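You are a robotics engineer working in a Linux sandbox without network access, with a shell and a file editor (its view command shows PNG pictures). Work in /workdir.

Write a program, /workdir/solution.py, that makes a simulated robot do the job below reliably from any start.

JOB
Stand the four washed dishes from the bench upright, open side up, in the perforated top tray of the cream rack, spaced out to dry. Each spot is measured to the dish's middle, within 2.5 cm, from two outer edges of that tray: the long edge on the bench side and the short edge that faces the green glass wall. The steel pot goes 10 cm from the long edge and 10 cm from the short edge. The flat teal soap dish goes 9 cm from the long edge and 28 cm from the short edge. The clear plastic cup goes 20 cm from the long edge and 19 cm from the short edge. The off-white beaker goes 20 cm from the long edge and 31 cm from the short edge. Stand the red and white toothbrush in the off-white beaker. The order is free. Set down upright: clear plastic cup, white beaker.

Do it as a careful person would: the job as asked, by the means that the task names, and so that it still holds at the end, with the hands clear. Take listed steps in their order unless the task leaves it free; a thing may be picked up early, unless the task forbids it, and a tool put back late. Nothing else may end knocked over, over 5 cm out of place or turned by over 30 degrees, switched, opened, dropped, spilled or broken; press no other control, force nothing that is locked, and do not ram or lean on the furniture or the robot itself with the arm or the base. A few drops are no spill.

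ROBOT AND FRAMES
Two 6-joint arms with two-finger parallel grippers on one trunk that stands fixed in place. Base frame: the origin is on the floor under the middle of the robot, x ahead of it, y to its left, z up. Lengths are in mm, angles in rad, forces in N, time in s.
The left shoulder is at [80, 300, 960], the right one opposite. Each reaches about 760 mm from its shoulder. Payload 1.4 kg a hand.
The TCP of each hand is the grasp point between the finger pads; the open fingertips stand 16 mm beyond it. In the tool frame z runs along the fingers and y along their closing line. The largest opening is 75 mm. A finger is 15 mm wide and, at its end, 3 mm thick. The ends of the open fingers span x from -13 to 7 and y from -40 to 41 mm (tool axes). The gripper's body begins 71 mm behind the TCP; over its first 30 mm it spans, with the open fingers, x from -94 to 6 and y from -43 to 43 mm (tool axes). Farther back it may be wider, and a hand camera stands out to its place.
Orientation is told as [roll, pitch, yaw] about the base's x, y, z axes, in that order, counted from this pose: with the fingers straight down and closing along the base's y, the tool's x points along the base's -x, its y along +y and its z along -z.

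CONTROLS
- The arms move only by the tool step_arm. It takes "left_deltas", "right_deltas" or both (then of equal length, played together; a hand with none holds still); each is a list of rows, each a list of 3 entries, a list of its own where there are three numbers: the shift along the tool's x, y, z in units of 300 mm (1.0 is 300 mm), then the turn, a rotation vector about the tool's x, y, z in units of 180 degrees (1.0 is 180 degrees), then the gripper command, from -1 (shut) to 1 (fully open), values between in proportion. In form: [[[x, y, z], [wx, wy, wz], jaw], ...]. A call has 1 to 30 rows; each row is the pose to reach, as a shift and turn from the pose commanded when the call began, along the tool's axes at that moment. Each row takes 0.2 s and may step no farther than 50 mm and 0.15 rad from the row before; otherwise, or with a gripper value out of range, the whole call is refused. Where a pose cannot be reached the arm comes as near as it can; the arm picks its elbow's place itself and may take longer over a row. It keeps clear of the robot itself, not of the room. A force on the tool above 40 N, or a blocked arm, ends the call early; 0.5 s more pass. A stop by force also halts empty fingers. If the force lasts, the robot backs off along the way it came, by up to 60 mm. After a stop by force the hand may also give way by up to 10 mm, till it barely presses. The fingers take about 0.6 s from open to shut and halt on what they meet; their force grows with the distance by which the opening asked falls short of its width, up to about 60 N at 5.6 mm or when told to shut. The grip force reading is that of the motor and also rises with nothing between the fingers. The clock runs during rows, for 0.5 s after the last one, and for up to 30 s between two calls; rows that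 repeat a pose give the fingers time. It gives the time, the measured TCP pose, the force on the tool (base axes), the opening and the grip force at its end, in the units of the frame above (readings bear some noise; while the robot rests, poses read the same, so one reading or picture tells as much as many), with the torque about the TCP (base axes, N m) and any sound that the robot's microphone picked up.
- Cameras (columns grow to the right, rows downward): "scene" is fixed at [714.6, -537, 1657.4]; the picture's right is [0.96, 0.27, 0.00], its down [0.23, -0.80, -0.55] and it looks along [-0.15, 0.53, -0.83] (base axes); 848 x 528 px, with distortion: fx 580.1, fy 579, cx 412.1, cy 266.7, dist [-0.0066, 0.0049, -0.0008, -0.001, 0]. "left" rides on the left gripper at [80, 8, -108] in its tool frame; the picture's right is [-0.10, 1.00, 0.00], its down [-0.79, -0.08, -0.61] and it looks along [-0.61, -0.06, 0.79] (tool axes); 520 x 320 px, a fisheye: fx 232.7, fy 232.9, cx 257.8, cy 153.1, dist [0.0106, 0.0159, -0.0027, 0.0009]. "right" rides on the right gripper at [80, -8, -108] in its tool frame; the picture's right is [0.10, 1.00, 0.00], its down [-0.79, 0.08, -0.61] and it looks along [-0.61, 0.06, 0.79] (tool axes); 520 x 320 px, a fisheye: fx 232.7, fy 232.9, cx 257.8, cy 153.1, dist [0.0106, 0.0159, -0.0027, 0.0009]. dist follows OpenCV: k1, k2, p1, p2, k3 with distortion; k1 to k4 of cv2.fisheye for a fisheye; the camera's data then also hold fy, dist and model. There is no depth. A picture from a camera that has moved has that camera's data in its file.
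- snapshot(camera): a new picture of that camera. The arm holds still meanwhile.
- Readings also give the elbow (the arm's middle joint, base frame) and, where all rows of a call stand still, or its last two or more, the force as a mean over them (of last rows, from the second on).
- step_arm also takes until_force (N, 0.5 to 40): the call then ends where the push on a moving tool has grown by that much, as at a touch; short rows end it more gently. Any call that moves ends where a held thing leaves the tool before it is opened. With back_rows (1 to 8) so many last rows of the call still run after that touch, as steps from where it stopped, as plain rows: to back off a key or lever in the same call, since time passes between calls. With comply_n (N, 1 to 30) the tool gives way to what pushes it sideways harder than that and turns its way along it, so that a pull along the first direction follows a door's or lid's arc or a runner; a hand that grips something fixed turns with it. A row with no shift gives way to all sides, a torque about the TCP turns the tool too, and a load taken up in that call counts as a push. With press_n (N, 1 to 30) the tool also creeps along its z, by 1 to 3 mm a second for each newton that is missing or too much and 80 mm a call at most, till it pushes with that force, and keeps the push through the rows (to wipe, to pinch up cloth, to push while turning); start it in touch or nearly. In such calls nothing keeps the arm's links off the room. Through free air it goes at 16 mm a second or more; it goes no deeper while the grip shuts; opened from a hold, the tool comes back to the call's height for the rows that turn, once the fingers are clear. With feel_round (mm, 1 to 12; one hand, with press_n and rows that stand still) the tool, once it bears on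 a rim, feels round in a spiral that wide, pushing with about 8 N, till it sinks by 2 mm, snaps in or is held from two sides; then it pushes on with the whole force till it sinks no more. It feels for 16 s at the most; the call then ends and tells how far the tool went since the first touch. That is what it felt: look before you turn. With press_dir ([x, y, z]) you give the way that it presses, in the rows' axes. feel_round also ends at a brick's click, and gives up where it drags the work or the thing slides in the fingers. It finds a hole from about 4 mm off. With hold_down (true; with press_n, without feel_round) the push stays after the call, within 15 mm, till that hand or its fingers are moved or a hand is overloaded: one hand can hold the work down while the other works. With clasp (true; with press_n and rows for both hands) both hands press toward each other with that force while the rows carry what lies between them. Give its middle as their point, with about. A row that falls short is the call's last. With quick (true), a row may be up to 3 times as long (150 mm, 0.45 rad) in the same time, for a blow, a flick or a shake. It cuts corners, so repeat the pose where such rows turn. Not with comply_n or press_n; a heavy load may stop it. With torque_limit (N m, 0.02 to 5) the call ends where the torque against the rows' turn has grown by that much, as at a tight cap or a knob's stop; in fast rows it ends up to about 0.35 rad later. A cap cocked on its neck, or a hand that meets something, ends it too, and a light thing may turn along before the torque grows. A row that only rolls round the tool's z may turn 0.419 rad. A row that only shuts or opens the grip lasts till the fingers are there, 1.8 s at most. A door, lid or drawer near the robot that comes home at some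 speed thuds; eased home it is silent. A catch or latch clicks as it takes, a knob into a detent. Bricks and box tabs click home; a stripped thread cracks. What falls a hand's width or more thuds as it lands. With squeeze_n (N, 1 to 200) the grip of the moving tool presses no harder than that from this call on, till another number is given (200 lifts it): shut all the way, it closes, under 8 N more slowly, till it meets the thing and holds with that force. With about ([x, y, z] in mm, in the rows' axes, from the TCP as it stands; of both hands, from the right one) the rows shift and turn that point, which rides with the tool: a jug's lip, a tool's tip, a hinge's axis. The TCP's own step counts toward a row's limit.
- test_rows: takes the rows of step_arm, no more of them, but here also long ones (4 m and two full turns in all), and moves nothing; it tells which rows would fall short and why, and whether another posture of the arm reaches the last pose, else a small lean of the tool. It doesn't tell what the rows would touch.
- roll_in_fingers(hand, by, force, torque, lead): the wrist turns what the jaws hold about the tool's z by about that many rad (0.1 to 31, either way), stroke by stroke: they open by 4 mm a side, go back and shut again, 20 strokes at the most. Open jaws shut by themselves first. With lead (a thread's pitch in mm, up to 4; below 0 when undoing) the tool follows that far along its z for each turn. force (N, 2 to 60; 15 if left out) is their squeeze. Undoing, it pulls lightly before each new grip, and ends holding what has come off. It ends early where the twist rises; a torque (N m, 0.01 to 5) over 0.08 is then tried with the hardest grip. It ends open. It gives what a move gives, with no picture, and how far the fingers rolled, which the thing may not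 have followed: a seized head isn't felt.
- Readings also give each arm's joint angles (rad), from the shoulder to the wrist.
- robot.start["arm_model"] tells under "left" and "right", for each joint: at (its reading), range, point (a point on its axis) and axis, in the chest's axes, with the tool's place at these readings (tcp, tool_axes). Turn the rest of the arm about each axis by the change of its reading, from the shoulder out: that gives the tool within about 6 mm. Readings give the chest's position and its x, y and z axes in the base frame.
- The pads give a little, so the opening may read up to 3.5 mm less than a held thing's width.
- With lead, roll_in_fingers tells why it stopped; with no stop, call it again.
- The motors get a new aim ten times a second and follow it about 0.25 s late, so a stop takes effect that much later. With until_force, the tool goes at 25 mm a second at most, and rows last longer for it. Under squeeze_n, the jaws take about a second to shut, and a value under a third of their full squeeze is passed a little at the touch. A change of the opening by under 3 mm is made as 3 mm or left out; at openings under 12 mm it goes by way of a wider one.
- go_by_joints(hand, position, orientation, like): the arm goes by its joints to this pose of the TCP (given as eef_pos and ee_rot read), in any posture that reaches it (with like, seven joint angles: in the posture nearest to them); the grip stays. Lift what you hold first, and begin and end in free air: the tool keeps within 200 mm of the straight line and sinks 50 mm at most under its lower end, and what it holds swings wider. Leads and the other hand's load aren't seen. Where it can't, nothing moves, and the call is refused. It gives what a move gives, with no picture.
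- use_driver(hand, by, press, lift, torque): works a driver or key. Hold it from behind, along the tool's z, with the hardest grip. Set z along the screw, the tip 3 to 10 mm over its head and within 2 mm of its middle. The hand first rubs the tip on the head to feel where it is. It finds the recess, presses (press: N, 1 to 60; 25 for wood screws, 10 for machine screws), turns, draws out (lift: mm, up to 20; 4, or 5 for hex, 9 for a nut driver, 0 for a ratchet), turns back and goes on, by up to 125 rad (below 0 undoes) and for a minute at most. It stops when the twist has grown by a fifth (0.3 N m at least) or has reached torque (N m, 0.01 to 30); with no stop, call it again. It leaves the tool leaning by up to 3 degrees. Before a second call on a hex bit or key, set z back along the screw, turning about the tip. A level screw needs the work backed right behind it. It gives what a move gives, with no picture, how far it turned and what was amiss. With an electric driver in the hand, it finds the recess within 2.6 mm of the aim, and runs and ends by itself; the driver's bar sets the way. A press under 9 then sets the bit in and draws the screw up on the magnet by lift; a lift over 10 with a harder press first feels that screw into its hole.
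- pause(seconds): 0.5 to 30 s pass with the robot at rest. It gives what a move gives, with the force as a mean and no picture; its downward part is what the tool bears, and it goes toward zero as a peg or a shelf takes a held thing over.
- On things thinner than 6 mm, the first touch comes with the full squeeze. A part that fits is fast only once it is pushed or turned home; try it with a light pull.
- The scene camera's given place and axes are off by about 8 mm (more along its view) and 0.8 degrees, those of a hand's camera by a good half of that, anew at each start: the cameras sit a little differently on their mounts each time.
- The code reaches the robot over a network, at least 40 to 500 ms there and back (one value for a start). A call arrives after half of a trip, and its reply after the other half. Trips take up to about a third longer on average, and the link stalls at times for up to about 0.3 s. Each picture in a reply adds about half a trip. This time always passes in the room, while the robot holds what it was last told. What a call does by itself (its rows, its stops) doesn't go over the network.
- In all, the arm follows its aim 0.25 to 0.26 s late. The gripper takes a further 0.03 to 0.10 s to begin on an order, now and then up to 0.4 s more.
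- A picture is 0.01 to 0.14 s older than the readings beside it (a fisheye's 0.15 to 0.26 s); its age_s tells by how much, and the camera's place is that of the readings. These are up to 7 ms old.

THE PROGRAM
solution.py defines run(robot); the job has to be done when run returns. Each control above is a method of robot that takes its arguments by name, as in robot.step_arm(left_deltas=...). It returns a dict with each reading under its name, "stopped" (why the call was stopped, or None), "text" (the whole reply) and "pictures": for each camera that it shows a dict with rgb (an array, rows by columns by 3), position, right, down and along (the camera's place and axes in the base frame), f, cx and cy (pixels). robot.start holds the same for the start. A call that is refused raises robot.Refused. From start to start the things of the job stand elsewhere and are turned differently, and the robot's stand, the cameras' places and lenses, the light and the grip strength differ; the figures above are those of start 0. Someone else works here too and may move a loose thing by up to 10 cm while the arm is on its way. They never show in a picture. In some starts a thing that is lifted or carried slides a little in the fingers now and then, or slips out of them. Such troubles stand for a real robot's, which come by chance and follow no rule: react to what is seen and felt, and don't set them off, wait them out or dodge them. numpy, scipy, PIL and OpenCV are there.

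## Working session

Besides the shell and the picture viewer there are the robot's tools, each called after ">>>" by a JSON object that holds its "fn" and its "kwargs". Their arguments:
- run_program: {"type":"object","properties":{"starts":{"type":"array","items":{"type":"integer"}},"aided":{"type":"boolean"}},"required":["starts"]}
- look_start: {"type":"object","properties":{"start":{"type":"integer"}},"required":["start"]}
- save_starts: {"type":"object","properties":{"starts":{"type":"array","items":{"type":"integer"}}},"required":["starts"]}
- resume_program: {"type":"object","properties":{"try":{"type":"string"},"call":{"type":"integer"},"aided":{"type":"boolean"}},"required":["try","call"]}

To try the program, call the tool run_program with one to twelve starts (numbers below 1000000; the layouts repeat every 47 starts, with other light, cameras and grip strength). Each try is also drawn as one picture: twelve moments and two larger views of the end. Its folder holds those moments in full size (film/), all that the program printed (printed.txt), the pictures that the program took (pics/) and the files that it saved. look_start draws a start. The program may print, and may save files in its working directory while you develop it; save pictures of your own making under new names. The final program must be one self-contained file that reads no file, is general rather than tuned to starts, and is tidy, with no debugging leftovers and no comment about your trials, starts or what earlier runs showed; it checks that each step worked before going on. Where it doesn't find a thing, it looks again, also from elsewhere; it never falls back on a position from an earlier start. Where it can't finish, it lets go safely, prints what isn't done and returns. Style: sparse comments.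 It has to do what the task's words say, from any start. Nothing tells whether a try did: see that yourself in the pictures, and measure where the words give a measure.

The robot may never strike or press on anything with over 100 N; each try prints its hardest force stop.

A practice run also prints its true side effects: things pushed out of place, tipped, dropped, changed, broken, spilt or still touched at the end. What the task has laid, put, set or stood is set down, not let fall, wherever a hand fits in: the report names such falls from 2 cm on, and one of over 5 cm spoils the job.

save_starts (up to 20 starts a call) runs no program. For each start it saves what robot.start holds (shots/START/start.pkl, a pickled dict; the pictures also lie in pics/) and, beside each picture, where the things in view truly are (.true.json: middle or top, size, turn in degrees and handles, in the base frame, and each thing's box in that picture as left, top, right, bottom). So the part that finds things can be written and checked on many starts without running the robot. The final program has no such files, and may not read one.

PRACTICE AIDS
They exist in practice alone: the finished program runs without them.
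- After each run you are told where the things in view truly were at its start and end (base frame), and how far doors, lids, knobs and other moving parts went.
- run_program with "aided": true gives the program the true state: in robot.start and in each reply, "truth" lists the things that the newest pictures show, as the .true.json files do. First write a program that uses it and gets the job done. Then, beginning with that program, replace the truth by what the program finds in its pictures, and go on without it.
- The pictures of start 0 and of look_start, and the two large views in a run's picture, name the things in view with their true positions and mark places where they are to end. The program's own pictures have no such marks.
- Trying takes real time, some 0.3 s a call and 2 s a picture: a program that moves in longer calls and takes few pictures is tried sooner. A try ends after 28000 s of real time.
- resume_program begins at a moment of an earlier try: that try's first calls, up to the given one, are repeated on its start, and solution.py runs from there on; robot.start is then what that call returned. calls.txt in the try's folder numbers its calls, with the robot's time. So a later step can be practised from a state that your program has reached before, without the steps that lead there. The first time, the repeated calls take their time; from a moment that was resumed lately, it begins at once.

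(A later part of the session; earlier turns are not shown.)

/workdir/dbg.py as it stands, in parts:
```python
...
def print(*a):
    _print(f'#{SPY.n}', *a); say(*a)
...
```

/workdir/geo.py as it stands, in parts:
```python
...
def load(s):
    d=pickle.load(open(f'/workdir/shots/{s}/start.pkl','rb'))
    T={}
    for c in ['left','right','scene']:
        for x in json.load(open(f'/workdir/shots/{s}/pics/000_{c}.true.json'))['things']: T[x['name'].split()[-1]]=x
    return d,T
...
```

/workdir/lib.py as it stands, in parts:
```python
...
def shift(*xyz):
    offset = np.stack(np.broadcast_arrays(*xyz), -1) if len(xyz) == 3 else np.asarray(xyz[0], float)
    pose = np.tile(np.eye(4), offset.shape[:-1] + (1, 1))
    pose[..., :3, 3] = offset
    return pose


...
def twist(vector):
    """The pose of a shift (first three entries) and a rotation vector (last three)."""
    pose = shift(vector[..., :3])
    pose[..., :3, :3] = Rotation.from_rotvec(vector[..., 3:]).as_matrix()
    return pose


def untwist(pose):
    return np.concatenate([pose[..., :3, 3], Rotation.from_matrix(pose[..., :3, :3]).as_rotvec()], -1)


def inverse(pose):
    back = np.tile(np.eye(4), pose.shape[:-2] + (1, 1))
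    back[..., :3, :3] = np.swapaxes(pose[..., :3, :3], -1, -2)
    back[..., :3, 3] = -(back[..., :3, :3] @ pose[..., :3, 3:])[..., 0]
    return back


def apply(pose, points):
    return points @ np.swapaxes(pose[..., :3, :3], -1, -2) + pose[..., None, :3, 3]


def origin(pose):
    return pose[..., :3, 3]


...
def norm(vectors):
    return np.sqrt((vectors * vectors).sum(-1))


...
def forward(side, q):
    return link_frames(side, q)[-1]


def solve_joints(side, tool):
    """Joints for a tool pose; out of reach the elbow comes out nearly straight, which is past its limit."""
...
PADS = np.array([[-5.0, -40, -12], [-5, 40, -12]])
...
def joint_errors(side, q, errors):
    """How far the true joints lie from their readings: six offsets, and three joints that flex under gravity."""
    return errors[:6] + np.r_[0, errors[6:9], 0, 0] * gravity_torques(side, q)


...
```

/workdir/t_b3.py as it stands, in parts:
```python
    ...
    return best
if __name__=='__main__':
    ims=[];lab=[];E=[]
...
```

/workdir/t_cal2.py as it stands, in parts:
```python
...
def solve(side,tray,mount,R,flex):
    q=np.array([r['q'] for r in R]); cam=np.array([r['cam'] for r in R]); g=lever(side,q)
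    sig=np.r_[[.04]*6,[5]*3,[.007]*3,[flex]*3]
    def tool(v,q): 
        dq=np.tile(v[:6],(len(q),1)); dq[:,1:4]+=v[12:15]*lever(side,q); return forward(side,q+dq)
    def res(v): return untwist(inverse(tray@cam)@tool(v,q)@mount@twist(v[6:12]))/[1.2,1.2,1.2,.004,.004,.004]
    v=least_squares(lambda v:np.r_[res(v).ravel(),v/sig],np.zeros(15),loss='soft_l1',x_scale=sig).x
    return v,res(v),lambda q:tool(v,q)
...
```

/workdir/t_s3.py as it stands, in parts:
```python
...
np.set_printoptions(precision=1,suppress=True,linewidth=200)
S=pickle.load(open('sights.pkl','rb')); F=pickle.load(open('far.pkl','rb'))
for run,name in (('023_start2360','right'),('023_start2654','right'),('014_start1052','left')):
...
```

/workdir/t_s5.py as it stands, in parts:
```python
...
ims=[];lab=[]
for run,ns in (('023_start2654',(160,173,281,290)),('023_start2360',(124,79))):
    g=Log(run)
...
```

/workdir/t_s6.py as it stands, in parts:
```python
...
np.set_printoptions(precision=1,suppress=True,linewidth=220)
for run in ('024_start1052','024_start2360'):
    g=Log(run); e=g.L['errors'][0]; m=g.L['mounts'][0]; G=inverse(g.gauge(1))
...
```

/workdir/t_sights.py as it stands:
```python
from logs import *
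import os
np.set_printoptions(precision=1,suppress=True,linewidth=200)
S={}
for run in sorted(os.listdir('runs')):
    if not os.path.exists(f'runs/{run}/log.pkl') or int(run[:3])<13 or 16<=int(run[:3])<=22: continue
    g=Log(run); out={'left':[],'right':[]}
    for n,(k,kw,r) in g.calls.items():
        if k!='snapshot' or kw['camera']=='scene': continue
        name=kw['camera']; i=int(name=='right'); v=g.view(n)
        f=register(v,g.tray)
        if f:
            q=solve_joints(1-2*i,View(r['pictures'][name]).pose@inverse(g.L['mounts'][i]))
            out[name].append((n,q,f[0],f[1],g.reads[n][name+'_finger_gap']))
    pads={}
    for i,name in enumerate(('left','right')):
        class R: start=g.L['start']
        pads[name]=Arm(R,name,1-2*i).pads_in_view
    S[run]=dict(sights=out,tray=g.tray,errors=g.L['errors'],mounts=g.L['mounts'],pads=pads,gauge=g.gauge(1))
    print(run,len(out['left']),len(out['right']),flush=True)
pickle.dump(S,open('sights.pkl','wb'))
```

```bash
cd /workdir && cat > t_s7.py <<'E'
from logs import *
np.set_printoptions(precision=1,suppress=True,linewidth=220)
S=pickle.load(open('sights.pkl','rb'))
HOME=np.array([0,0.466,1.628,1.045,0,0])
def data(run,name):
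    s=S[run]; i=int(name=='right'); G=inverse(s['gauge'])
    L=[x for x in s['sights'][name] if x[3]>80]
    return 1-2*i,np.array([x[1] for x in L]),G@s['tray']@np.array([x[2] for x in L]),s['mounts'][i],s['pads'][name]
def model(kind,side,q,v):
    t=forward(side,q+joint_errors(side,q,v[:9])); r=forward(side,q)
    if kind=='base': t=shift(v[15:18])@t
    if kind=='tool': t=t@shift(v[15:18])
    if kind=='share': t=shift((origin(r)-origin(t))*v[15]/15)@t
    if kind=='home': t=shift((origin(forward(side,HOME))-origin(forward(side,HOME+joint_errors(side,HOME,v[:9]))))*v[15]/15)@t
    return t
def fitm(kind,side,q,cam,m,pads,mod=model):
    spread=np.r_[[0.05]*6,[0.001]*3,3,3,6,[0.007]*3,15,15,15]; usual=np.r_[[0]*6,[0.001]*3,[0]*9]
    def res(v):
        mount=m@twist(v[9:15])
        return untwist(inverse(cam)@mod(kind,side,q,v)@mount),mount
    def f(v):
        r,mount=res(v)
        return np.r_[(v-usual)/spread,(apply(inverse(mount),PADS)-pads).ravel()/.6,(r/np.repeat([1.,.004],3)).ravel()]
    o=least_squares(f,usual,loss='soft_l1',f_scale=2,x_scale=spread); r=res(o.x)[0]
    return o.x,o.cost,np.sqrt((r[:,:3]**2).sum(1).mean()),np.degrees(np.sqrt((r[:,3:]**2).sum(1).mean()))
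if __name__=='__main__':
  tot=collections.Counter()
  for run in S:
    for name in ('left','right'):
        side,q,cam,m,pads=data(run,name); k=q[:,2]>np.radians(50)
        if k.sum()<6: continue
        out={kind:fitm(kind,side,q[k],cam[k],m,pads) for kind in ('none','base','tool','share','home')}
        for kind in out: tot[kind]+=out[kind][1]
        v=out['base'][0]; home=origin(forward(side,HOME+joint_errors(side,HOME,v[:9])))-origin(forward(side,HOME))
        print(run[9:],name[0],k.sum(),' '.join(f'{kk} {o[1]:.0f}' for kk,o in out.items()),'offs',np.degrees(v[:6]),'D',v[15:],'home',home,'share',(out['share'][0][15]/15).round(2),(out['home'][0][15]/15).round(2))
  print(tot)
E
python3 t_s7.py
```

```text
105 l 7 none 60 base 47 tool 59 share 60 home 55 offs [-0.5  0.6 -1.2  3.4  2.6 -1.8] D [ 7.3  1.9 -2.4] home [-10.3   3.3   2. ] share -0.06 0.52
105 r 7 none 78 base 30 tool 60 share 72 home 31 offs [-0.2 -1.1  0.2  3.   0.3  2.1] D [11.8 -0.2 -3. ] home [-14.5   1.5   3.3] share -0.5 0.79
148 l 9 none 54 base 19 tool 42 share 53 home 22 offs [-0.9  0.1 -0.7  2.8  2.9  5.8] D [ 7.7 -5.3 -1.1] home [-9.7  7.7  3.3] share -0.03 0.72
148 r 12 none 145 base 22 tool 131 share 140 home 27 offs [-0.2 -0.5 -0.3 -3.5 -0.5  1. ] D [-16.8  -0.    1.9] home [15.  -1.9 -1.5] share -0.3 1.1
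17 l 7 none 110 base 14 tool 96 share 107 home 26 offs [ 0.   0.4 -0.7 -3.2  0.6  1.9] D [-17.4  -0.3   2.9] home [14.5  3.3 -4.1] share -0.35 1.13
17 r 8 none 54 base 39 tool 49 share 53 home 54 offs [-0.   0.   0.1 -1.2 -1.1 -3. ] D [-7.   1.4  1.2] home [ 2.7 -5.6 -5.2] share 0.21 -0.15
190 l 10 none 38 base 34 tool 32 share 37 home 35 offs [-0.1 -0.2 -0.5  0.4  0.8 -1.7] D [-0.1  1.9 -2. ] home [-0.6  0.6  0.8] share -0.38 -1.06
190 r 6 none 50 base 39 tool 44 share 37 home 46 offs [ 1.4  0.2 -0.2  0.9 -3.9 -6.2] D [-1.7  5.2 -1.1] home [-3.9 -8.   0.1] share 0.35 0.42
24 l 7 none 29 base 15 tool 20 share 28 home 24 offs [-0.1  0.7 -0.5 -0.6  0.6 -0.5] D [-5.8  1.5  3.3] home [ 2.6  1.1 -3.2] share 0.77 -1.85
24 r 6 none 29 base 11 tool 15 share 25 home 27 offs [-0.3 -0.1 -1.  -0.5  0.3  3.3] D [-8.  -2.8 -1. ] home [5.3 1.7 0.2] share -0.57 -1.6
52 l 7 none 37 base 24 tool 34 share 36 home 25 offs [-0.2  0.3  0.7  0.8  1.3 -0. ] D [ 5.1 -1.2  1.8] home [-8.9  2.8 -3.1] share 0.17 0.56
52 r 10 none 81 base 26 tool 70 share 80 home 31 offs [ 0.2 -0.3  0.3 -2.5 -1.6  1.1] D [-9.6  1.5  4. ] home [ 6.9 -2.4 -4.7] share -0.19 1.23
6 r 9 none 154 base 127 tool 139 share 154 home 133 offs [-0.1 -0.8 -1.6  3.3 -0.4 -1.9] D [ 4.6  4.9 -8.7] home [-6.7 -3.2  8.5] share 0.06 1.04
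60 l 6 none 63 base 14 tool 58 share 60 home 19 offs [ 0.3  0.3 -0.4  4.2 -0.4  2.6] D [14.1  1.9 -1.5] home [-17.6   2.4   1.7] share -0.15 0.77
60 r 9 none 95 base 27 tool 65 share 95 home 29 offs [ 0.5 -0.4 -0.9  3.6 -2.7 -0.9] D [10.6  4.1 -3.8] home [-12.   -5.8   5.4] share 0.01 0.83
1005 l 7 none 64 base 22 tool 53 share 60 home 27 offs [-0.6  0.3 -0.8  4.4  2.8  4.5] D [13.6 -5.5 -5.3] home [-16.5   8.4   3.9] share -0.18 0.76
1005 r 9 none 103 base 33 tool 88 share 102 home 34 offs [-0.1 -0.1  0.3  3.  -0.2 -1. ] D [12.2  1.2  1.3] home [-16.4  -2.1  -1.1] share 0.07 0.76
1052 l 6 none 58 base 16 tool 50 share 57 home 20 offs [-0.8 -0.1 -0.4  4.5  2.9  3.5] D [13.5 -3.4 -5.4] home [-17.9   6.8   4.7] share -0.09 0.71
1052 r 9 none 112 base 43 tool 97 share 112 home 44 offs [-0.3  0.1  0.1  2.8 -0.2 -1.3] D [11.9  1.6  0.9] home [-15.3  -3.3  -1.7] share -0.07 0.77
1414 l 9 none 62 base 37 tool 52 share 61 home 40 offs [ 0.4  0.3 -0.5  2.1 -1.   0.7] D [ 6.   1.  -2.5] home [-7.9 -0.2  1.1] share 0.23 0.66
1414 r 9 none 146 base 32 tool 140 share 141 home 39 offs [ 0.1  0.2 -0.6 -2.5 -1.4 -2.8] D [-13.2   3.5   2.5] home [11.4 -5.4 -3.3] share -0.32 1.06
1466 r 9 none 44 base 31 tool 44 share 37 home 36 offs [ 0.6  0.4 -0.7  0.3 -3.  -1.9] D [-2.2  3.3  0.6] home [ 0.1 -6.6 -1.4] share 0.37 0.49
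1525 l 6 none 20 base 17 tool 13 share 19 home 19 offs [-0.2  0.5 -0.4  0.3  0.7 -1.4] D [-0.9  3.5  0.7] home [-1.1 -0.  -0.8] share -0.52 -0.94
1525 r 9 none 83 base 31 tool 76 share 77 home 36 offs [-0.2 -0.1 -0.6  3.2 -0.1  0.7] D [10.3 -0.9 -2.1] home [-12.7  -1.    1.7] share -0.34 0.81
1574 l 7 none 14 base 11 tool 11 share 13 home 14 offs [ 0.1  0.  -0.3 -0.7 -0.6  0.5] D [-2.6  2.1  0.8] home [ 2.2 -0.7 -3.5] share -0.55 0.37
1574 r 8 none 107 base 19 tool 88 share 107 home 27 offs [ 0.2 -0.4 -0.8 -2.1 -1.4 -2. ] D [-12.5   1.8  -2.6] home [12.1 -4.4  1.8] share -0.08 0.98
1623 l 7 none 45 base 22 tool 41 share 42 home 26 offs [-0.2  0.8 -0.7  2.7  0.6 -0.1] D [ 8.1  2.5 -0.6] home [-10.1   0.6   0.7] share -0.19 0.75
1623 r 8 none 166 base 21 tool 138 share 160 home 26 offs [ 0.1 -0.6 -0.5 -4.1 -0.8 -0.6] D [-19.6   0.1   0.1] home [18.9 -2.4  0.2] share -0.36 1.01
1673 l 8 none 132 base 98 tool 120 share 131 home 100 offs [ 0.4  0.1 -0.5 -0.7 -0.9 -4.9] D [-6.7  4.4 -0.1] home [ 4.2 -4.  -0.7] share -0.2 1.3
1673 r 6 none 25 base 12 tool 25 share 21 home 23 offs [-0.3 -0.3 -0.2 -0.7  0.5 -3. ] D [-5.8  1.5  0.6] home [ 3.  -2.7  0. ] share -0.84 -1.66
1723 l 8 none 79 base 19 tool 54 share 78 home 31 offs [ 0.1  0.2 -1.1 -1.   0.4  0.3] D [-10.5   1.5  -2. ] home [8.5 2.1 0.8] share -0.44 1.18
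1723 r 6 none 24 base 11 tool 23 share 23 home 16 offs [-0.1 -0.3 -0.3 -0.6 -0.2 -1.2] D [-5.2  1.1  1.4] home [ 2.7 -2.3  0.2] share -0.41 0.87
1772 l 7 none 165 base 26 tool 144 share 158 home 40 offs [ 0.1  1.  -0.6 -4.3  0.2  0.3] D [-22.8   1.6   4.4] home [18.8  1.8 -7. ] share -0.44 1.31
1772 r 10 none 103 base 31 tool 82 share 97 home 43 offs [ 0.4 -0.2 -0.4 -1.8 -2.2 -0.3] D [-10.1   1.4   1.5] home [ 8.2 -4.3 -1.4] share 0.31 1.02
1828 l 11 none 184 base 115 tool 163 share 176 home 121 offs [-0.1  0.2 -0.2  2.9  1.3  0. ] D [11.  -0.6 -3.5] home [-13.1   2.9   1.6] share 0.36 0.74
1879 l 8 none 118 base 50 tool 87 share 116 home 53 offs [ 0.3  0.4 -1.1  4.4  0.5  0.5] D [12.  -1.2 -3.2] home [-14.7   3.5   4.2] share -0.19 0.82
1879 r 6 none 43 base 34 tool 38 share 43 home 35 offs [ 0.9  0.5 -0.1  1.4 -4.  -2.3] D [3.9 4.4 2.3] home [-7.  -8.3  0.1] share 0.07 0.52
2360 l 8 none 137 base 66 tool 134 share 133 home 66 offs [-0.6 -0.4 -0.2 -3.2  3.1  0.4] D [-13.7  -7.    2.4] home [13.   5.8 -2. ] share -0.2 1.07
2360 r 15 none 524 base 309 tool 464 share 508 home 318 offs [ 0.3 -0.1  0.3  5.1 -2.2 -0.2] D [21.7  1.8 -2.7] home [-25.1  -5.2   0.6] share -0.32 0.86
2411 l 6 none 58 base 12 tool 52 share 54 home 12 offs [ 0.6 -0.7  0.5 -3.9 -1.2  1.6] D [-14.5  -1.    3.1] home [12.3  1.5 -3.5] share -0.33 1.14
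2411 r 7 none 107 base 20 tool 77 share 97 home 23 offs [ 0.1 -0.2 -1.  -2.  -0.6 -0.4] D [-12.9   0.2  -0.1] home [11.6 -1.5  0.4] share -1.05 1.08
2459 l 8 none 83 base 24 tool 74 share 81 home 40 offs [-0.3  0.5 -0.5 -2.5  1.5  4.6] D [-12.8  -1.6   3.9] home [10.9  6.2 -3.5] share -0.18 0.97
2459 r 10 none 193 base 156 tool 183 share 190 home 157 offs [ 0.5 -1.   0.9 -2.9 -1.7  0. ] D [-9.1  2.   3.9] home [ 6.8 -1.9 -3.1] share -0.2 1.31
2507 l 7 none 39 base 22 tool 37 share 36 home 27 offs [ 0.3  0.4 -0.6  1.4 -1.2  0.4] D [ 4.4  4.3 -1.5] home [-4.6 -1.2 -0.2] share -0.36 1.26
2507 r 9 none 76 base 51 tool 70 share 75 home 53 offs [-0.   0.2 -0.5  2.4 -1.1  1.5] D [ 7.6  0.2 -0.6] home [-10.7  -2.2  -0.7] share -0.15 0.67
2557 l 6 none 13 base 12 tool 10 share 11 home 13 offs [-0.  -0.2  0.3  0.1  0.6  0.6] D [0.8 0.2 2.6] home [-3.7  2.1 -1.4] share 0.44 0.17
2557 r 8 none 24 base 18 tool 21 share 24 home 23 offs [ 0.1 -0.2  0.3 -1.2 -0.7 -1.5] D [-3.2  0.6  3.3] home [ 1.5 -2.7 -3.5] share 0.06 0.71
2605 l 6 none 20 base 17 tool 12 share 20 home 19 offs [ 0.2  0.6 -0.2  0.   0.2 -2.4] D [-2.4  2.3  2.6] home [-1.8 -0.2 -3.5] share -0.19 -0.7
2605 r 8 none 63 base 36 tool 53 share 63 home 58 offs [ 0.1 -0.4  0.2 -2.  -0.5  2. ] D [-8.1 -0.7  1.5] home [ 5.8  0.5 -2.6] share -0.14 -2.28
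2654 l 11 none 113 base 28 tool 99 share 97 home 38 offs [ 1.2  0.2 -1.1  4.2 -1.5  0.8] D [12.4 -0.  -6.4] home [-14.3   3.    5.3] share -0.47 0.91
2654 r 8 none 68 base 13 tool 64 share 54 home 21 offs [ 1.  -0.6 -0.4  4.3 -1.5 -0. ] D [15.5 -2.5 -1.4] home [-17.6   0.8   3.9] share -0.54 0.86
2705 l 6 none 40 base 17 tool 28 share 40 home 33 offs [-0.2  0.6 -0.  -1.4  1.9  3.1] D [-7.7 -1.4  4.3] home [ 3.9  6.4 -5. ] share 0.09 0.96
2705 r 8 none 94 base 21 tool 76 share 89 home 23 offs [ 0.3 -0.3 -0.5 -2.7 -1.2  1.2] D [-15.2  -0.5   1.7] home [12.3 -0.7 -2. ] share -0.31 1.22
2753 l 6 none 31 base 16 tool 28 share 31 home 18 offs [-0.4  0.2 -1.1  0.   2.  -0.2] D [-6.  -2.9 -1.7] home [3.7 3.3 1.1] share 0.11 1.29
2753 r 9 none 52 base 26 tool 50 share 50 home 29 offs [ 0.  -0.2 -0.5 -0.7 -0.3 -3. ] D [-5.7  2.1 -0.3] home [ 4.  -3.1 -0.1] share -0.35 1.16
2802 l 6 none 28 base 12 tool 24 share 28 home 23 offs [ 0.   0.1 -0.6  0.2  1.3  2. ] D [-4.7 -3.3 -1.5] home [0.7 5.5 0.5] share 0.12 1.03
2802 r 8 none 51 base 18 tool 44 share 42 home 22 offs [-0.6 -0.6 -0.8 -1.5  1.8 -0.8] D [-10.1  -1.1  -2.7] home [8.4 0.9 0.7] share -0.55 1.26
Counter({'none': np.float64(4790.670294086763), 'share': np.float64(4594.976743280403), 'tool': np.float64(4142.7322274411845), 'home': np.float64(2449.2830983723384), 'base': np.float64(2116.607545948009)})
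```

```bash
cd /workdir && python3 t_sights.py >/dev/null && cat > t_s8.py <<'E'
from t_s7 import *
def jinv(side,q,D):
    t=forward(side,q); p=forward(side,q+1e-4*np.eye(6))
    J=np.c_[origin(p)-origin(t),Rotation.from_matrix(p[:,:3,:3]@t[:3,:3].T).as_rotvec()].T/1e-4
    return np.linalg.solve(J,np.r_[D,0,0,0]),np.linalg.svd(J*np.repeat([1e-3,1],3)[:,None])[1][-1]
rows=[]
for run in S:
    for name in ('left','right'):
        side,q,cam,m,pads=data(run,name); k=q[:,2]>np.radians(56)
        if k.sum()<5 or (~k).sum()==0: continue
        v=fitm('base',side,q[k],cam[k],m,pads)[0]; D=v[15:]
        if norm(D)<10: continue
        est=model('base',side,q,v)@m@twist(v[9:15]); d=origin(cam)-origin(est)
        for qq,dd in zip(q,d):
            qt=qq+joint_errors(side,qq,v[:9]); dq,sv=jinv(side,qt,D)
            rows.append((run[9:],name[0],np.degrees(qq[2]),np.degrees(qt[2]),D,1+dd@D/(D@D),dd-D*(dd@D)/(D@D),np.degrees(dq),sv))
rows.sort(key=lambda r:-abs(r[7]).max())
for r in rows[:70]: print(r[0],r[1],f'el {r[2]:.0f} {r[3]:.0f}',r[4],f's {r[5]:.2f}','perp',r[6],'dq',r[7],f'sv {r[8]:.3f}')
E
python3 t_s8.py
```

```text
1052 l el 22 22 [12.9 -3.8 -4.9] s 0.25 perp [-1.3 -0.7 -2.9] dq [  0.3  15.7 -29.6  14.1  -0.1   0.3] sv 0.014
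1052 l el 25 25 [12.9 -3.8 -4.9] s 0.26 perp [-1.3 -0.8 -2.8] dq [  0.3  11.6 -21.2   9.8  -0.1   0.3] sv 0.019
1052 l el 27 27 [12.9 -3.8 -4.9] s 0.21 perp [-1.2 -0.8 -2.6] dq [  0.3   9.4 -16.7   7.4  -0.1   0.3] sv 0.023
1052 l el 29 29 [12.9 -3.8 -4.9] s 0.39 perp [-1.  -0.5 -2.1] dq [  0.3   8.3 -14.3   6.2  -0.1   0.3] sv 0.027
1052 l el 32 32 [12.9 -3.8 -4.9] s 0.44 perp [-0.5 -0.  -1.3] dq [  0.3   7.6 -13.    5.6  -0.1   0.3] sv 0.032
1052 l el 25 24 [12.9 -3.8 -4.9] s 0.36 perp [-1.5 -0.1 -3.9] dq [  1.1   7.3 -12.7   5.2  -0.4   1. ] sv 0.019
1772 l el 51 50 [-22.1   2.3   2.2] s 0.89 perp [0.4 1.4 2.5] dq [-0.9 -7.5 12.2 -5.1  0.2 -1. ] sv 0.063
1052 l el 35 34 [12.9 -3.8 -4.9] s 0.53 perp [-0.3 -0.  -0.7] dq [  0.3   6.5 -10.7   4.3  -0.1   0.3] sv 0.037
1052 l el 28 28 [12.9 -3.8 -4.9] s 0.56 perp [-1.8 -0.1 -4.7] dq [ 1.1  5.7 -9.5  3.5 -0.4  1. ] sv 0.025
2360 l el 51 50 [-17.7  -5.1  -0.5] s 1.00 perp [ 1.  -3.9  3.9] dq [-1.5 -5.5  9.4 -4.7  0.4 -1.7] sv 0.062
1052 l el 39 39 [12.9 -3.8 -4.9] s 0.56 perp [ 0.3 -1.   1.7] dq [ 0.3  5.8 -9.3  3.7 -0.1  0.3] sv 0.044
1052 l el 24 24 [12.9 -3.8 -4.9] s 0.99 perp [-1.7  0.  -4.4] dq [ 1.3  5.1 -8.8  2.9 -0.3  1.5] sv 0.018
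2411 l el 51 51 [-15.7  -0.    1. ] s 0.91 perp [ 0.2 -0.8  2.4] dq [-0.8 -5.1  8.2 -3.6  0.2 -0.9] sv 0.065
60 l el 46 46 [13.7  2.2 -1.3] s 0.79 perp [-0.2  1.1 -0.4] dq [ 0.9  4.8 -8.1  4.  -0.2  1.1] sv 0.056
1052 l el 41 41 [12.9 -3.8 -4.9] s 0.68 perp [-0.8 -0.5 -1.7] dq [ 0.3  5.2 -8.   3.  -0.1  0.3] sv 0.048
1772 l el 56 56 [-22.1   2.3   2.2] s 1.01 perp [-0.  -0.9  0.4] dq [-1.9 -5.1  7.8 -2.8  0.6 -1.8] sv 0.073
1005 l el 44 44 [13.2 -4.9 -5.8] s 0.89 perp [-0.4 -0.5 -0.6] dq [ 0.   5.2 -7.8  2.6 -0.   0. ] sv 0.052
17 l el 52 52 [-16.8   0.3   4.2] s 1.03 perp [0.2 1.4 0.7] dq [-0.8 -5.1  7.6 -2.9  0.2 -0.9] sv 0.067
1052 l el 46 46 [13.3 -3.2 -4.6] s 0.69 perp [-0.1 -1.1  0.6] dq [ 0.2  5.  -7.6  2.8 -0.1  0.3] sv 0.055
1052 l el 46 46 [12.9 -3.8 -4.9] s 0.77 perp [-0.3 -1.1  0.1] dq [ 0.2  4.8 -7.2  2.5 -0.   0.2] sv 0.056
2459 l el 51 51 [-14.4  -0.7   2.7] s 0.93 perp [ 0.6 -1.6  2.6] dq [-0.8 -4.5  6.9 -2.9  0.2 -0.9] sv 0.064
1052 l el 49 49 [12.9 -3.8 -4.9] s 0.90 perp [ 0.  -0.7  0.7] dq [ 0.3  4.5 -6.7  2.3 -0.1  0.3] sv 0.061
1052 l el 35 34 [12.9 -3.8 -4.9] s 0.86 perp [-1.5 -0.1 -3.9] dq [ 1.1  4.3 -6.5  2.  -0.4  1. ] sv 0.037
1052 l el 50 50 [12.9 -3.8 -4.9] s 0.81 perp [-0.7 -1.1 -0.9] dq [ 0.3  4.4 -6.2  2.  -0.1  0.3] sv 0.062
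2360 l el 51 51 [-15.1  -5.3   3.9] s 1.07 perp [ 1.  -1.5  1.8] dq [-1.4 -4.1  5.9 -2.6  0.4 -1.5] sv 0.065
17 l el 52 52 [-16.8   0.3   4.2] s 1.00 perp [0.2 1.7 0.7] dq [-1.5 -4.   5.8 -2.   0.3 -1.4] sv 0.066
105 r el 46 46 [11.8 -0.2 -3. ] s 0.72 perp [-0.3  0.3 -1.1] dq [-0.8  3.7 -5.8  2.2  0.2 -0.8] sv 0.057
1052 l el 29 29 [12.9 -3.8 -4.9] s 1.04 perp [-1.3  0.1 -3.4] dq [ 1.3  3.6 -5.7  1.3 -0.3  1.5] sv 0.027
2360 l el 54 53 [-17.7  -5.1  -0.5] s 0.83 perp [ 0.6 -2.2  1.4] dq [-2.  -3.3  5.7 -2.6  0.5 -2. ] sv 0.068
1052 l el 50 50 [13.3 -3.2 -4.6] s 0.93 perp [0.3 0.8 0.1] dq [ 0.9  3.8 -5.4  1.7 -0.2  0.9] sv 0.064
1052 l el 51 50 [12.9 -3.8 -4.9] s 1.03 perp [ 0.2  1.1 -0.2] dq [ 0.8  3.8 -5.4  1.6 -0.2  0.8] sv 0.064
1005 l el 53 52 [13.2 -4.9 -5.8] s 1.04 perp [ 0.1 -0.5  0.6] dq [ 0.7  4.  -5.3  1.4 -0.2  0.7] sv 0.067
1052 l el 58 58 [12.9 -3.8 -4.9] s 0.94 perp [ 0.6 -0.3  1.7] dq [ 0.3  3.9 -5.3  1.5 -0.1  0.3] sv 0.076
2411 l el 49 49 [-15.7  -0.    1. ] s 1.02 perp [ 0.  -2.5  0.6] dq [-1.6 -3.3  5.2 -1.7  0.6 -1.5] sv 0.061
1772 l el 113 112 [-22.1   2.3   2.2] s 1.00 perp [0.3 1.4 1.6] dq [-1.  -4.7  5.1 -1.   0.6 -1. ] sv 0.138
1052 l el 59 59 [12.9 -3.8 -4.9] s 0.94 perp [ 0.5 -1.1  2.3] dq [ 0.3  3.8 -5.   1.3 -0.1  0.4] sv 0.077
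2654 l el 48 47 [13.   1.1 -3.8] s 1.03 perp [0.8 0.9 3.2] dq [ 1.1  3.3 -4.8  1.7 -0.2  1.1] sv 0.059
1052 l el 42 42 [12.9 -3.8 -4.9] s 1.04 perp [-1.5 -0.3 -3.8] dq [ 1.1  3.5 -4.8  1.1 -0.4  1. ] sv 0.049
1052 l el 33 33 [12.9 -3.8 -4.9] s 1.06 perp [-1.4  0.1 -3.7] dq [ 1.3  3.1 -4.6  0.7 -0.3  1.5] sv 0.033
2411 l el 87 88 [-15.7  -0.    1. ] s 0.97 perp [ 0.1 -0.2  1.9] dq [-0.5 -3.6  4.6 -1.4  0.1 -0.6] sv 0.118
1772 l el 53 53 [-22.1   2.3   2.2] s 0.94 perp [-0.3 -1.  -1.8] dq [-2.4 -3.1  4.5 -0.3  0.9 -2.5] sv 0.067
60 l el 51 51 [13.7  2.2 -1.3] s 1.02 perp [-0.1  0.3 -0.4] dq [ 1.4  2.8 -4.5  1.8 -0.3  1.4] sv 0.065
1052 l el 69 69 [12.9 -3.8 -4.9] s 0.93 perp [ 0.1 -0.   0.2] dq [ 0.3  3.5 -4.3  1.  -0.1  0.3] sv 0.093
17 l el 131 131 [-16.8   0.3   4.2] s 1.02 perp [0.1 0.3 0.5] dq [-0.3 -4.2  2.3  1.8  0.2 -0.3] sv 0.146
2459 l el 47 47 [-14.4  -0.7   2.7] s 1.06 perp [-0.   0.2 -0.2] dq [-1.5 -2.9  4.1 -1.1  0.5 -1.4] sv 0.057
1052 l el 70 70 [12.9 -3.8 -4.9] s 1.02 perp [ 0.4 -0.8  1.7] dq [ 0.4  3.4 -4.1  0.8 -0.1  0.4] sv 0.095
2654 l el 47 46 [12.4 -0.  -6.4] s 1.03 perp [ 0.9 -1.1  1.8] dq [ 1.   3.2 -4.   1.  -0.2  0.9] sv 0.057
17 l el 98 98 [-16.8   0.3   4.2] s 0.97 perp [ 0.3 -0.3  1.4] dq [-0.  -3.8  4.  -0.2  0.  -0. ] sv 0.119
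2360 l el 23 23 [-15.1  -5.3   3.9] s 0.96 perp [ 0.2 -0.1  0.5] dq [-1.7 -2.5  3.9 -0.7  0.6 -1.8] sv 0.016
1772 l el 83 82 [-22.1   2.3   2.2] s 1.04 perp [-0.2 -1.2 -0.8] dq [-2.4 -3.4  3.9 -0.3  1.2 -2.1] sv 0.114
1005 l el 136 136 [13.2 -4.9 -5.8] s 0.96 perp [-0.6 -0.6 -0.9] dq [ 0.2  3.9 -1.8 -2.  -0.2  0.2] sv 0.134
2459 l el 88 87 [-14.4  -0.7   2.7] s 0.99 perp [ 0.5 -1.6  2.1] dq [-0.6 -3.3  3.9 -1.   0.1 -0.7] sv 0.118
1772 l el 131 130 [-22.1   2.3   2.2] s 0.99 perp [-0.2 -0.7 -1.1] dq [-3.9 -2.6  1.4  2.3  3.2 -2.5] sv 0.157
2654 r el 47 47 [15.5 -2.5 -1.4] s 1.05 perp [ 0.2 -0.1  2.6] dq [-1.7  2.4 -3.9  1.3  0.4 -1.7] sv 0.059
17 l el 141 141 [-16.8   0.3   4.2] s 1.00 perp [-0.2  0.4 -0.7] dq [-2.6 -3.8  1.5  2.2  2.  -1.6] sv 0.153
2459 l el 106 106 [-14.4  -0.7   2.7] s 0.87 perp [0.  1.5 0.6] dq [-1.  -3.3  3.8 -1.9  0.  -1.8] sv 0.106
2654 r el 47 47 [14.7 -2.7 -0.7] s 1.05 perp [0.1 0.4 1.4] dq [-1.7  2.2 -3.7  1.3  0.4 -1.6] sv 0.058
1052 l el 136 136 [13.3 -3.2 -4.6] s 1.05 perp [ 0.1  0.5 -0. ] dq [ 0.6  3.7 -2.  -1.3 -0.4  0.5] sv 0.134
1052 l el 137 136 [12.9 -3.8 -4.9] s 1.05 perp [0.5 1.3 0.4] dq [ 0.5  3.7 -1.9 -1.5 -0.3  0.4] sv 0.134
1052 l el 51 51 [12.9 -3.8 -4.9] s 1.00 perp [-1.   0.4 -3. ] dq [ 1.1  2.9 -3.6  0.4 -0.4  1.1] sv 0.064
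105 r el 72 72 [11.8 -0.2 -3. ] s 0.99 perp [0.2 1.5 0.7] dq [-0.3  2.9 -3.6  0.9  0.1 -0.4] sv 0.097
2654 r el 128 128 [15.5 -2.5 -1.4] s 1.00 perp [ 0.1 -0.1  0.7] dq [-1.3  3.6 -2.6 -0.4  0.7 -1.3] sv 0.145
2654 r el 57 57 [15.5 -2.5 -1.4] s 0.94 perp [-0.1 -0.1 -0.8] dq [-2.  -1.   2.1 -3.5  0.8 -2.9] sv 0.071
2654 l el 135 135 [13.   1.1 -3.8] s 1.01 perp [ 0.6 -0.7  1.9] dq [ 0.3  3.5 -1.4 -1.9 -0.2  0.3] sv 0.121
2360 l el 122 120 [-17.7  -5.1  -0.5] s 0.92 perp [ 0.1 -0.2  0. ] dq [-3.4 -2.4  2.1 -0.3  2.3 -2.6] sv 0.154
1772 l el 121 120 [-22.1   2.3   2.2] s 0.96 perp [ 0.1  1.5 -0.1] dq [-3.1 -3.4  2.5  1.6  1.9 -2.5] sv 0.156
2654 l el 135 134 [12.4 -0.  -6.4] s 0.96 perp [ 1. -1.  2.] dq [-0.   3.4 -0.7 -2.7  0.  -0. ] sv 0.121
2411 l el 123 123 [-15.7  -0.    1. ] s 1.02 perp [0.  0.8 0.1] dq [-1.2 -3.4  3.2 -0.7  0.7 -1.3] sv 0.136
105 r el 146 146 [11.8 -0.2 -3. ] s 0.90 perp [-0.1  0.2 -0.4] dq [-1.4  3.3 -0.8 -2.4  1.1 -0.9] sv 0.129
2360 l el 137 136 [-17.7  -5.1  -0.5] s 1.03 perp [-0.4  1.4  1.1] dq [-2.6 -3.3  3.3 -1.4  1.9 -2.3] sv 0.135
```

```bash
cd /workdir && cat > t_s9.py <<'E'
from t_s7 import *
import sys
def Dof(side,v): return origin(forward(side,HOME))-origin(forward(side,HOME+joint_errors(side,HOME,v[:9])))+[-2.8,2.5*side,0]+v[15:18]
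def corr(side,q,D,eps,L,p):
    dq=(solve_joints(side,shift(eps*D)@forward(side,q))-solve_joints(side,forward(side,q)))/eps
    size=abs(dq).max(-1) if p==0 else norm(dq)
    return dq*np.minimum(1,L/(size+1e-9))[...,None]
def fit2(side,q,cam,m,pads,way,eps,L,p,ds=3):
    spread=np.r_[[0.012]*3,[0.05]*3,[0.001]*3,3,3,6,[0.007]*3,ds,ds,ds]; usual=np.r_[[0]*6,[0.001]*3,[0]*9]
    def res(v):
        mount=m@twist(v[9:15]); D=Dof(side,v)
        if way=='rt':
            t=q+joint_errors(side,q,v[:9]); t=t+corr(side,t,D,eps,L,p)
        else:
            t=q+joint_errors(side,q,v[:9]); t0=t
            for _ in range(8): t=t0-corr(side,t,-D,eps,L,p)
        return untwist(inverse(cam)@forward(side,t)@mount),mount
    def f(v):
        r,mount=res(v)
        return np.r_[(v-usual)/spread,(apply(inverse(mount),PADS)-pads).ravel()/.6,(r/np.repeat([1.,.004],3)).ravel()]
    o=least_squares(f,usual,loss='soft_l1',f_scale=2,x_scale=spread,ftol=1e-4); r=res(o.x)[0]
    return o.x,o.cost,r
if __name__=='__main__':
  sets=[('024_start1052','left'),('024_start2360','left'),('023_start2360','right'),('023_start2360','left'),('015_start1772','left'),('023_start2411','left'),('013_start60','left'),('013_start17','left'),('013_start105','right'),('023_start2459','left')]
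  sets=[(next(r for r in S if r.endswith(a[3:]) and (a[:3]!='024')==(r[:3]!='024')),b) for a,b in sets]
  for way in ('rt','tr'):
    for eps in (1,0.02):
      for p,Ls in ((0,(.08,.1,.125,.15,.2,9)),):
        for L in Ls:
            c=[fit2(*data(*s),way,eps,L,p)[1] for s in sets]
            print(way,eps,p,L,np.array(c).round(),round(sum(c)),flush=True)
E
python3 t_s9.py
```

```text
rt 1 0 0.08 [168.  36. 312.  67.  42.  18.  19.  21.  39.  26.] 748
rt 1 0 0.1 [174.  36. 306.  67.  35.  16.  17.  16.  42.  26.] 736
rt 1 0 0.125 [189.  40. 309.  67.  29.  16.  15.  14.  42.  26.] 746
rt 1 0 0.15 [201.  36. 309.  67.  25.  16.  16.  14.  42.  26.] 752
rt 1 0 0.2 [212.  36. 309.  67.  26.  16.  18.  14.  42.  26.] 766
rt 1 0 9 [212.  36. 309.  67.  26.  16.  18.  14.  42.  26.] 766
rt 0.02 0 0.08 [123.  38. 316.  68.  44.  19.  18.  22.  40.  27.] 717
rt 0.02 0 0.1 [132.  40. 312.  68.  38.  17.  16.  18.  42.  27.] 710
rt 0.02 0 0.125 [147.  38. 314.  68.  31.  18.  15.  15.  42.  27.] 716
rt 0.02 0 0.15 [162.  38. 314.  68.  29.  17.  16.  15.  42.  27.] 729
rt 0.02 0 0.2 [191.  38. 314.  68.  31.  17.  17.  15.  42.  27.] 760
rt 0.02 0 9 [216.  38. 314.  68.  31.  17.  17.  15.  42.  27.] 785
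tr 1 0 0.08 [120.  36. 313.  67.  44.  18.  18.  21.  39.  26.] 703
tr 1 0 0.1 [127.  37. 307.  67.  37.  16.  16.  16.  42.  26.] 691
tr 1 0 0.125 [143.  36. 309.  67.  30.  16.  15.  14.  42.  26.] 698
tr 1 0 0.15 [165.  36. 309.  67.  26.  16.  16.  14.  42.  26.] 717
tr 1 0 0.2 [202.  36. 309.  67.  26.  16.  18.  14.  42.  26.] 756
tr 1 0 9 [216.  36. 309.  67.  26.  16.  18.  14.  42.  26.] 770
tr 0.02 0 0.08 [156.  35. 310.  66.  42.  17.  19.  19.  39.  25.] 728
tr 0.02 0 0.1 [157.  36. 303.  66.  34.  15.  17.  15.  40.  25.] 708
tr 0.02 0 0.125 [180.  36. 304.  66.  27.  15.  16.  13.  43.  25.] 724
tr 0.02 0 0.15 [187.  36. 305.  66.  23.  15.  16.  13.  43.  25.] 729
tr 0.02 0 0.2 [213.  36. 305.  66.  23.  15.  21.  13.  43.  25.] 759
tr 0.02 0 9 [212.  36. 305.  66.  23.  15.  21.  13.  43.  25.] 758
```

```bash
cd /workdir && cat > t_s10.py <<'E'
from t_s9 import *
side,q,cam,m,pads=data('024_start1052','left')
spread=np.r_[[0.012]*3,[0.05]*3,[0.001]*3,3,3,6,[0.007]*3,3,3,3]; usual=np.r_[[0]*6,[0.001]*3,[0]*9]
N=len(q); low=q[:,2]<np.radians(62)
def res(x):
    v=x[:18]; s=np.ones(N); s[low]=x[18:]
    mount=m@twist(v[9:15]); D=Dof(side,v)
    t=shift(s[:,None]*D)@forward(side,q+joint_errors(side,q,v[:9]))
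    return untwist(inverse(cam)@t@mount),mount,s,D,t
def f(x):
    r,mount=res(x)[:2]
    return np.r_[(x[:18]-usual)/spread,(apply(inverse(mount),PADS)-pads).ravel()/.6,(r/np.repeat([1.,.004],3)).ravel(),(x[18:]-1)/.5]
o=least_squares(f,np.r_[usual,np.ones(low.sum())],loss='soft_l1',f_scale=2,x_scale=np.r_[spread,np.ones(low.sum())])
r,_,s,D,t=res(o.x); print(o.cost,D,np.degrees(o.x[:6]),o.x[6:9]*1e3,o.x[9:12],o.x[15:18])
v=o.x
for i in range(N):
    qq=q[i]+joint_errors(side,q[i],v[:9]); qt=solve_joints(side,t[i])
    print(np.degrees(q[i]),f's {s[i]:.2f}',cam[i,:3,:3]@r[i,:3],'lin',np.degrees(corr(side,qq,D,.02,9,0)),'real',np.degrees(qt-qq),'back',np.degrees(corr(side,qt,-D,1,9,0))[2].round(1))
E
python3 t_s10.py
```

```text
121.02595276957591 [12.3 -2.2 -6.6] [-0.9  0.2 -1.   4.9  3.1  3.5] [0.7 0.4 1.8] [ 0.7  1.2 -5.1] [-0.6  1.9 -1.4]
[-46.9  10.9  83.1  53.7  -5.7 -15.6] s 1.00 [ 1.3  0.5 -0.6] lin [ 1.2  2.  -0.9 -1.  -0.6  1.1] real [ 1.2  2.1 -1.  -1.  -0.6  1.1] back 1.0
[-24.6  -8.7 136.5   1.4 -42.6 -74.7] s 1.00 [-0.1 -1.1  0.5] lin [ 0.7  3.5 -1.4 -1.7 -0.5  0.6] real [ 0.7  3.5 -1.5 -1.6 -0.5  0.6] back 1.5
[-66.   -8.6 127.1   8.9  31.6  56.5] s 1.00 [-0.8 -1.2  1.8] lin [ 2.1  1.8  0.2 -3.  -1.6  1.7] real [ 2.1  1.9  0.1 -2.9 -1.6  1.7] back -0.1
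[-21.3  42.7  46.1  71.9 -41.8 -62.4] s 0.68 [-0.7  1.1 -1.6] lin [ 0.3  4.3 -6.   1.9 -0.1  0.4] real [ 0.2  3.1 -4.5  1.5 -0.1  0.3] back 6.3
[-44.1  40.6  50.5  71.3  -9.7  90.4] s 0.99 [-0.9 -1.2 -1.4] lin [ 0.9  3.2 -3.9  0.8 -0.2  0.9] real [ 0.9  3.3 -4.2  1.  -0.2  0.9] back 4.3
[-51.8  -5.3 119.8  21.   13.5 -85.5] s 1.00 [-0.2 -1.6  0.6] lin [ 1.7  2.2 -0.4 -2.2 -1.1  1.3] real [ 1.6  2.3 -0.5 -2.1 -1.   1.3] back 0.5
[-61.1  34.4  62.2  72.6  28.3 -46.1] s 1.00 [-1.4  1.7 -0.4] lin [ 1.3  1.7 -1.2 -1.3 -0.1  1.5] real [ 1.3  1.8 -1.3 -1.2 -0.2  1.5] back 1.3
[ -56.1   26.5   71.    55.5   11.1 -102.5] s 1.00 [-0.8 -0.9 -0.5] lin [ 1.2  1.9 -1.3 -0.9 -0.5  1.2] real [ 1.2  2.  -1.4 -0.8 -0.5  1.2] back 1.4
[ -56.    32.2   59.5   61.    11.3 -102.5] s 0.95 [-0.  -0.5  0.1] lin [ 1.2  2.  -1.6 -0.7 -0.5  1.1] real [ 1.1  2.  -1.7 -0.6 -0.4  1.1] back 1.8
[ -56.    36.5   50.6   65.7   11.2 -102.4] s 1.02 [ 0.3 -0.4  0.7] lin [ 1.2  2.2 -2.  -0.4 -0.4  1.1] real [ 1.2  2.3 -2.3 -0.3 -0.4  1.1] back 2.2
[ -56.    41.    41.8   70.5   11.1 -102.4] s 1.05 [0.6 0.5 1.1] lin [ 1.1  2.5 -2.7 -0.  -0.4  1.1] real [ 1.2  2.8 -3.2  0.2 -0.4  1.1] back 3.1
[ -55.8   44.7   34.5   74.1   11.2 -102.3] s 0.88 [0.7 0.2 1.2] lin [ 1.1  3.  -3.8  0.5 -0.4  1.1] real [ 1.   2.9 -3.9  0.7 -0.4  0.9] back 4.3
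[ -55.6   47.8   28.    77.5   11.2 -102.2] s 0.60 [ 1.3 -0.3  2.1] lin [ 1.1  3.9 -5.6  1.5 -0.4  1.1] real [ 0.7  2.7 -4.1  1.3 -0.2  0.6] back 6.1
[ -56.1   50.1   24.5   79.2   11.2 -102.5] s 0.39 [ 1.  -0.5  1.5] lin [ 1.1  4.9 -7.8  2.6 -0.4  1.1] real [ 0.4  1.9 -3.1  1.  -0.2  0.4] back 7.2
[-25.6  32.1  69.5  58.1 -32.8  86. ] s 1.00 [ 1.6 -0.3 -1.9] lin [ 0.5  3.2 -3.5  0.6 -0.1  0.5] real [ 0.5  3.3 -3.7  0.7 -0.1  0.5] back 3.7
[-25.3  37.2  58.4  63.2 -33.   86.1] s 0.83 [-1.5  0.5 -2.6] lin [ 0.4  3.5 -4.3  1.  -0.1  0.5] real [ 0.4  3.  -3.8  1.  -0.1  0.4] back 4.5
[-25.2  42.6  49.2  68.5 -33.1  86.1] s 0.79 [-0.9  0.9 -2. ] lin [ 0.4  4.1 -5.6  1.7 -0.1  0.5] real [ 0.3  3.4 -4.8  1.6 -0.1  0.4] back 5.9
[-25.1  47.5  39.3  73.2 -33.4  86. ] s 0.46 [-1.2  0.7 -2.8] lin [ 0.4  5.1 -7.8  2.9 -0.1  0.5] real [ 0.2  2.5 -3.9  1.5 -0.   0.2] back 7.8
[-25.2  51.   31.9  76.8 -33.3  86. ] s 0.39 [ 0.  -0.5 -0.1] lin [  0.4   6.7 -11.1   4.6  -0.1   0.5] real [ 0.2  2.9 -5.   2.1 -0.   0.2] back 10.7
[-25.1  54.5  24.9  80.4 -33.2  86. ] s 0.22 [ 1.  -0.   1.3] lin [  0.4  10.5 -18.9   8.6  -0.1   0.4] real [ 0.1  2.  -3.4  1.5 -0.   0.1] back 13.7
[-25.4  56.   21.8  81.8 -33.2  86. ] s 0.22 [ 0.9 -0.1  1.2] lin [  0.4   9.  -15.7   7.   -0.1   0.5] real [ 0.1  0.4 -0.3 -0.1 -0.   0.1] back 13.7
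[-73.2  37.9  69.1  57.2  29.6  63.7] s 1.00 [-1.   1.3  1.3] lin [ 1.4  1.2 -0.5 -1.6 -0.3  1.7] real [ 1.4  1.3 -0.6 -1.6 -0.3  1.6] back 0.6
[-73.2  42.1  59.4  61.   30.7  63.8] s 1.04 [-0.5 -0.6 -0.7] lin [ 1.4  1.2 -0.6 -1.6 -0.3  1.6] real [ 1.4  1.4 -0.7 -1.6 -0.3  1.7] back 0.7
[-73.1  47.2  49.4  66.6  30.1  63.8] s 1.09 [0.9 1.2 2.2] lin [ 1.3  1.3 -0.8 -1.4 -0.3  1.6] real [ 1.4  1.6 -1.1 -1.4 -0.3  1.7] back 1.0
[-73.1  51.8  40.3  71.1  30.1  63.8] s 1.11 [ 0.5 -0.4  1.1] lin [ 1.3  1.5 -1.2 -1.2 -0.3  1.5] real [ 1.4  1.8 -1.6 -1.1 -0.3  1.7] back 1.4
[-73.1  55.6  32.9  74.7  30.1  63.8] s 1.08 [ 0.4 -0.   0.9] lin [ 1.3  1.7 -1.7 -0.9 -0.3  1.5] real [ 1.4  2.1 -2.3 -0.7 -0.3  1.6] back 2.1
[-73.   57.4  29.1  76.6  30.1  63.8] s 1.06 [ 0.2 -0.1  0.5] lin [ 1.3  1.9 -2.1 -0.7 -0.3  1.5] real [ 1.3  2.4 -2.9 -0.3 -0.3  1.6] back 2.8
[-73.1  60.1  23.9  79.1  30.1  63.8] s 1.02 [0.7 0.1 1.4] lin [ 1.3  2.5 -3.4  0.  -0.3  1.5] real [ 1.3  2.1 -2.4 -0.5 -0.3  1.5] back 4.1
[-26.9  29.7  70.1  58.1 -28.8 -51.1] s 1.00 [-0.4  1.  -3.1] lin [ 0.5  3.1 -3.2  0.4 -0.2  0.5] real [ 0.5  3.1 -3.4  0.5 -0.1  0.5] back 3.4
[-26.9  35.   58.8  63.4 -28.9 -51.2] s 0.83 [-1.8  1.5 -3.3] lin [ 0.5  3.4 -4.   0.8 -0.2  0.5] real [ 0.4  2.9 -3.5  0.8 -0.1  0.4] back 4.1
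[-26.6  39.7  49.6  68.  -28.9 -51.1] s 0.75 [-0.   1.2 -0.6] lin [ 0.5  3.8 -5.   1.4 -0.1  0.5] real [ 0.3  3.  -4.   1.2 -0.1  0.4] back 5.3
[-26.6  43.8  41.5  72.  -28.8 -51. ] s 0.63 [0.2 0.4 0.1] lin [ 0.5  4.6 -6.5  2.2 -0.1  0.5] real [ 0.3  3.1 -4.6  1.6 -0.1  0.3] back 6.8
[-26.5  47.2  34.6  75.5 -28.9 -50.7] s 0.48 [-0.4 -0.2 -0.9] lin [ 0.5  5.6 -8.8  3.3 -0.1  0.5] real [ 0.2  3.  -4.8  1.9 -0.1  0.2] back 8.9
[-26.6  49.9  29.3  78.  -28.8 -50.7] s 0.36 [0.5 0.  0.5] lin [  0.4   7.2 -12.    5.   -0.1   0.5] real [ 0.2  3.  -5.2  2.3 -0.   0.2] back 11.4
[-26.8  51.   27.1  79.1 -28.8 -51.2] s 0.18 [ 0.9 -0.   1.2] lin [  0.5   8.2 -14.1   6.1  -0.1   0.5] real [ 0.1  1.6 -2.9  1.3 -0.   0.1] back 11.3
```

```bash
cd /workdir && cat > t_s11.py <<'E'
from t_s7 import *
import t_s9
from t_s9 import corr
V=[]
for run in S:
    for name in ('left','right'):
        side,q,cam,m,pads=data(run,name)
        q,cam=q[:7],cam[:7]
        if len(q)<6: continue
        v,c,r=t_s9.fit2(side,q,cam,m,pads,'tr',1,.1,0,ds=6)
        flex=origin(forward(side,HOME+joint_errors(side,HOME,v[:9])))-origin(forward(side,HOME+v[:6]))
        V.append(np.r_[side,np.degrees(v[:6]),v[6:9]*1e3,v[9:12],np.degrees(v[12:15]),v[15:]+[-2.8,2.5*side,0],flex,c,np.sqrt((r[:,:3]**2).sum(1).mean())])
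V=np.array(V); np.set_printoptions(precision=2)
for side in (1,-1):
    W=V[V[:,0]==side][:,1:]
    for nm,f in (('mean',np.mean),('std',np.std)):
        a=f(W,0); print(side,nm,'offs',a[:6],'flex',a[6:9],'mount',a[9:15],'D',a[15:18],'flexhome',a[18:21],a[21:])
pickle.dump(V,open('V.pkl','wb'))
C=np.corrcoef(V[:,1:19].T); print(C[15:18].round(1))
E
python3 t_s11.py
```

```text
1 mean offs [-0.09  0.12 -0.16  0.53  0.98  0.87] flex [0.22 1.08 1.14] mount [ 0.11 -1.25 -0.09 -0.04  0.12  0.22] D [-3.12  2.1  -0.37] flexhome [-1.66  0.   -1.55] [21.86  1.67]
1 std offs [0.44 0.28 0.32 2.73 1.42 2.21] flex [0.37 0.22 0.15] mount [2.33 2.43 4.6  0.22 0.17 0.19] D [1.16 1.4  0.98] flexhome [0.41 0.01 1.01] [9.27 0.49]
-1 mean offs [ 0.14 -0.19 -0.11  0.18 -1.07 -0.7 ] flex [0.53 1.24 1.21] mount [ 0.32 -0.11  0.94 -0.03  0.19 -0.01] D [-2.7  -1.43  0.29] flexhome [-2.06 -0.   -2.49] [21.27  1.58]
-1 std offs [0.38 0.23 0.25 2.74 1.2  1.83] flex [0.29 0.25 0.14] mount [2.62 2.47 5.87 0.28 0.25 0.22] D [1.12 1.05 1.19] flexhome [0.45 0.01 0.84] [8.98 0.42]
[[ 0.1 -0.3  0.  -0.4 -0.1 -0.1  0.1 -0.1 -0.  -0.1  0.4  0.  -0.1  0.3  0.2  1.  -0.3  0.2]
 [-0.4  0.4 -0.2  0.2  0.6  0.5 -0.2 -0.2 -0.1  0.1 -0.2 -0.  -0.1 -0.3  0.4 -0.3  1.  -0.3]
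 [ 0.1 -0.2  0.2  0.1 -0.1  0.1 -0.1  0.1  0.1 -0.   0.2 -0.1  0.1  0.  -0.1  0.2 -0.3  1. ]]
```

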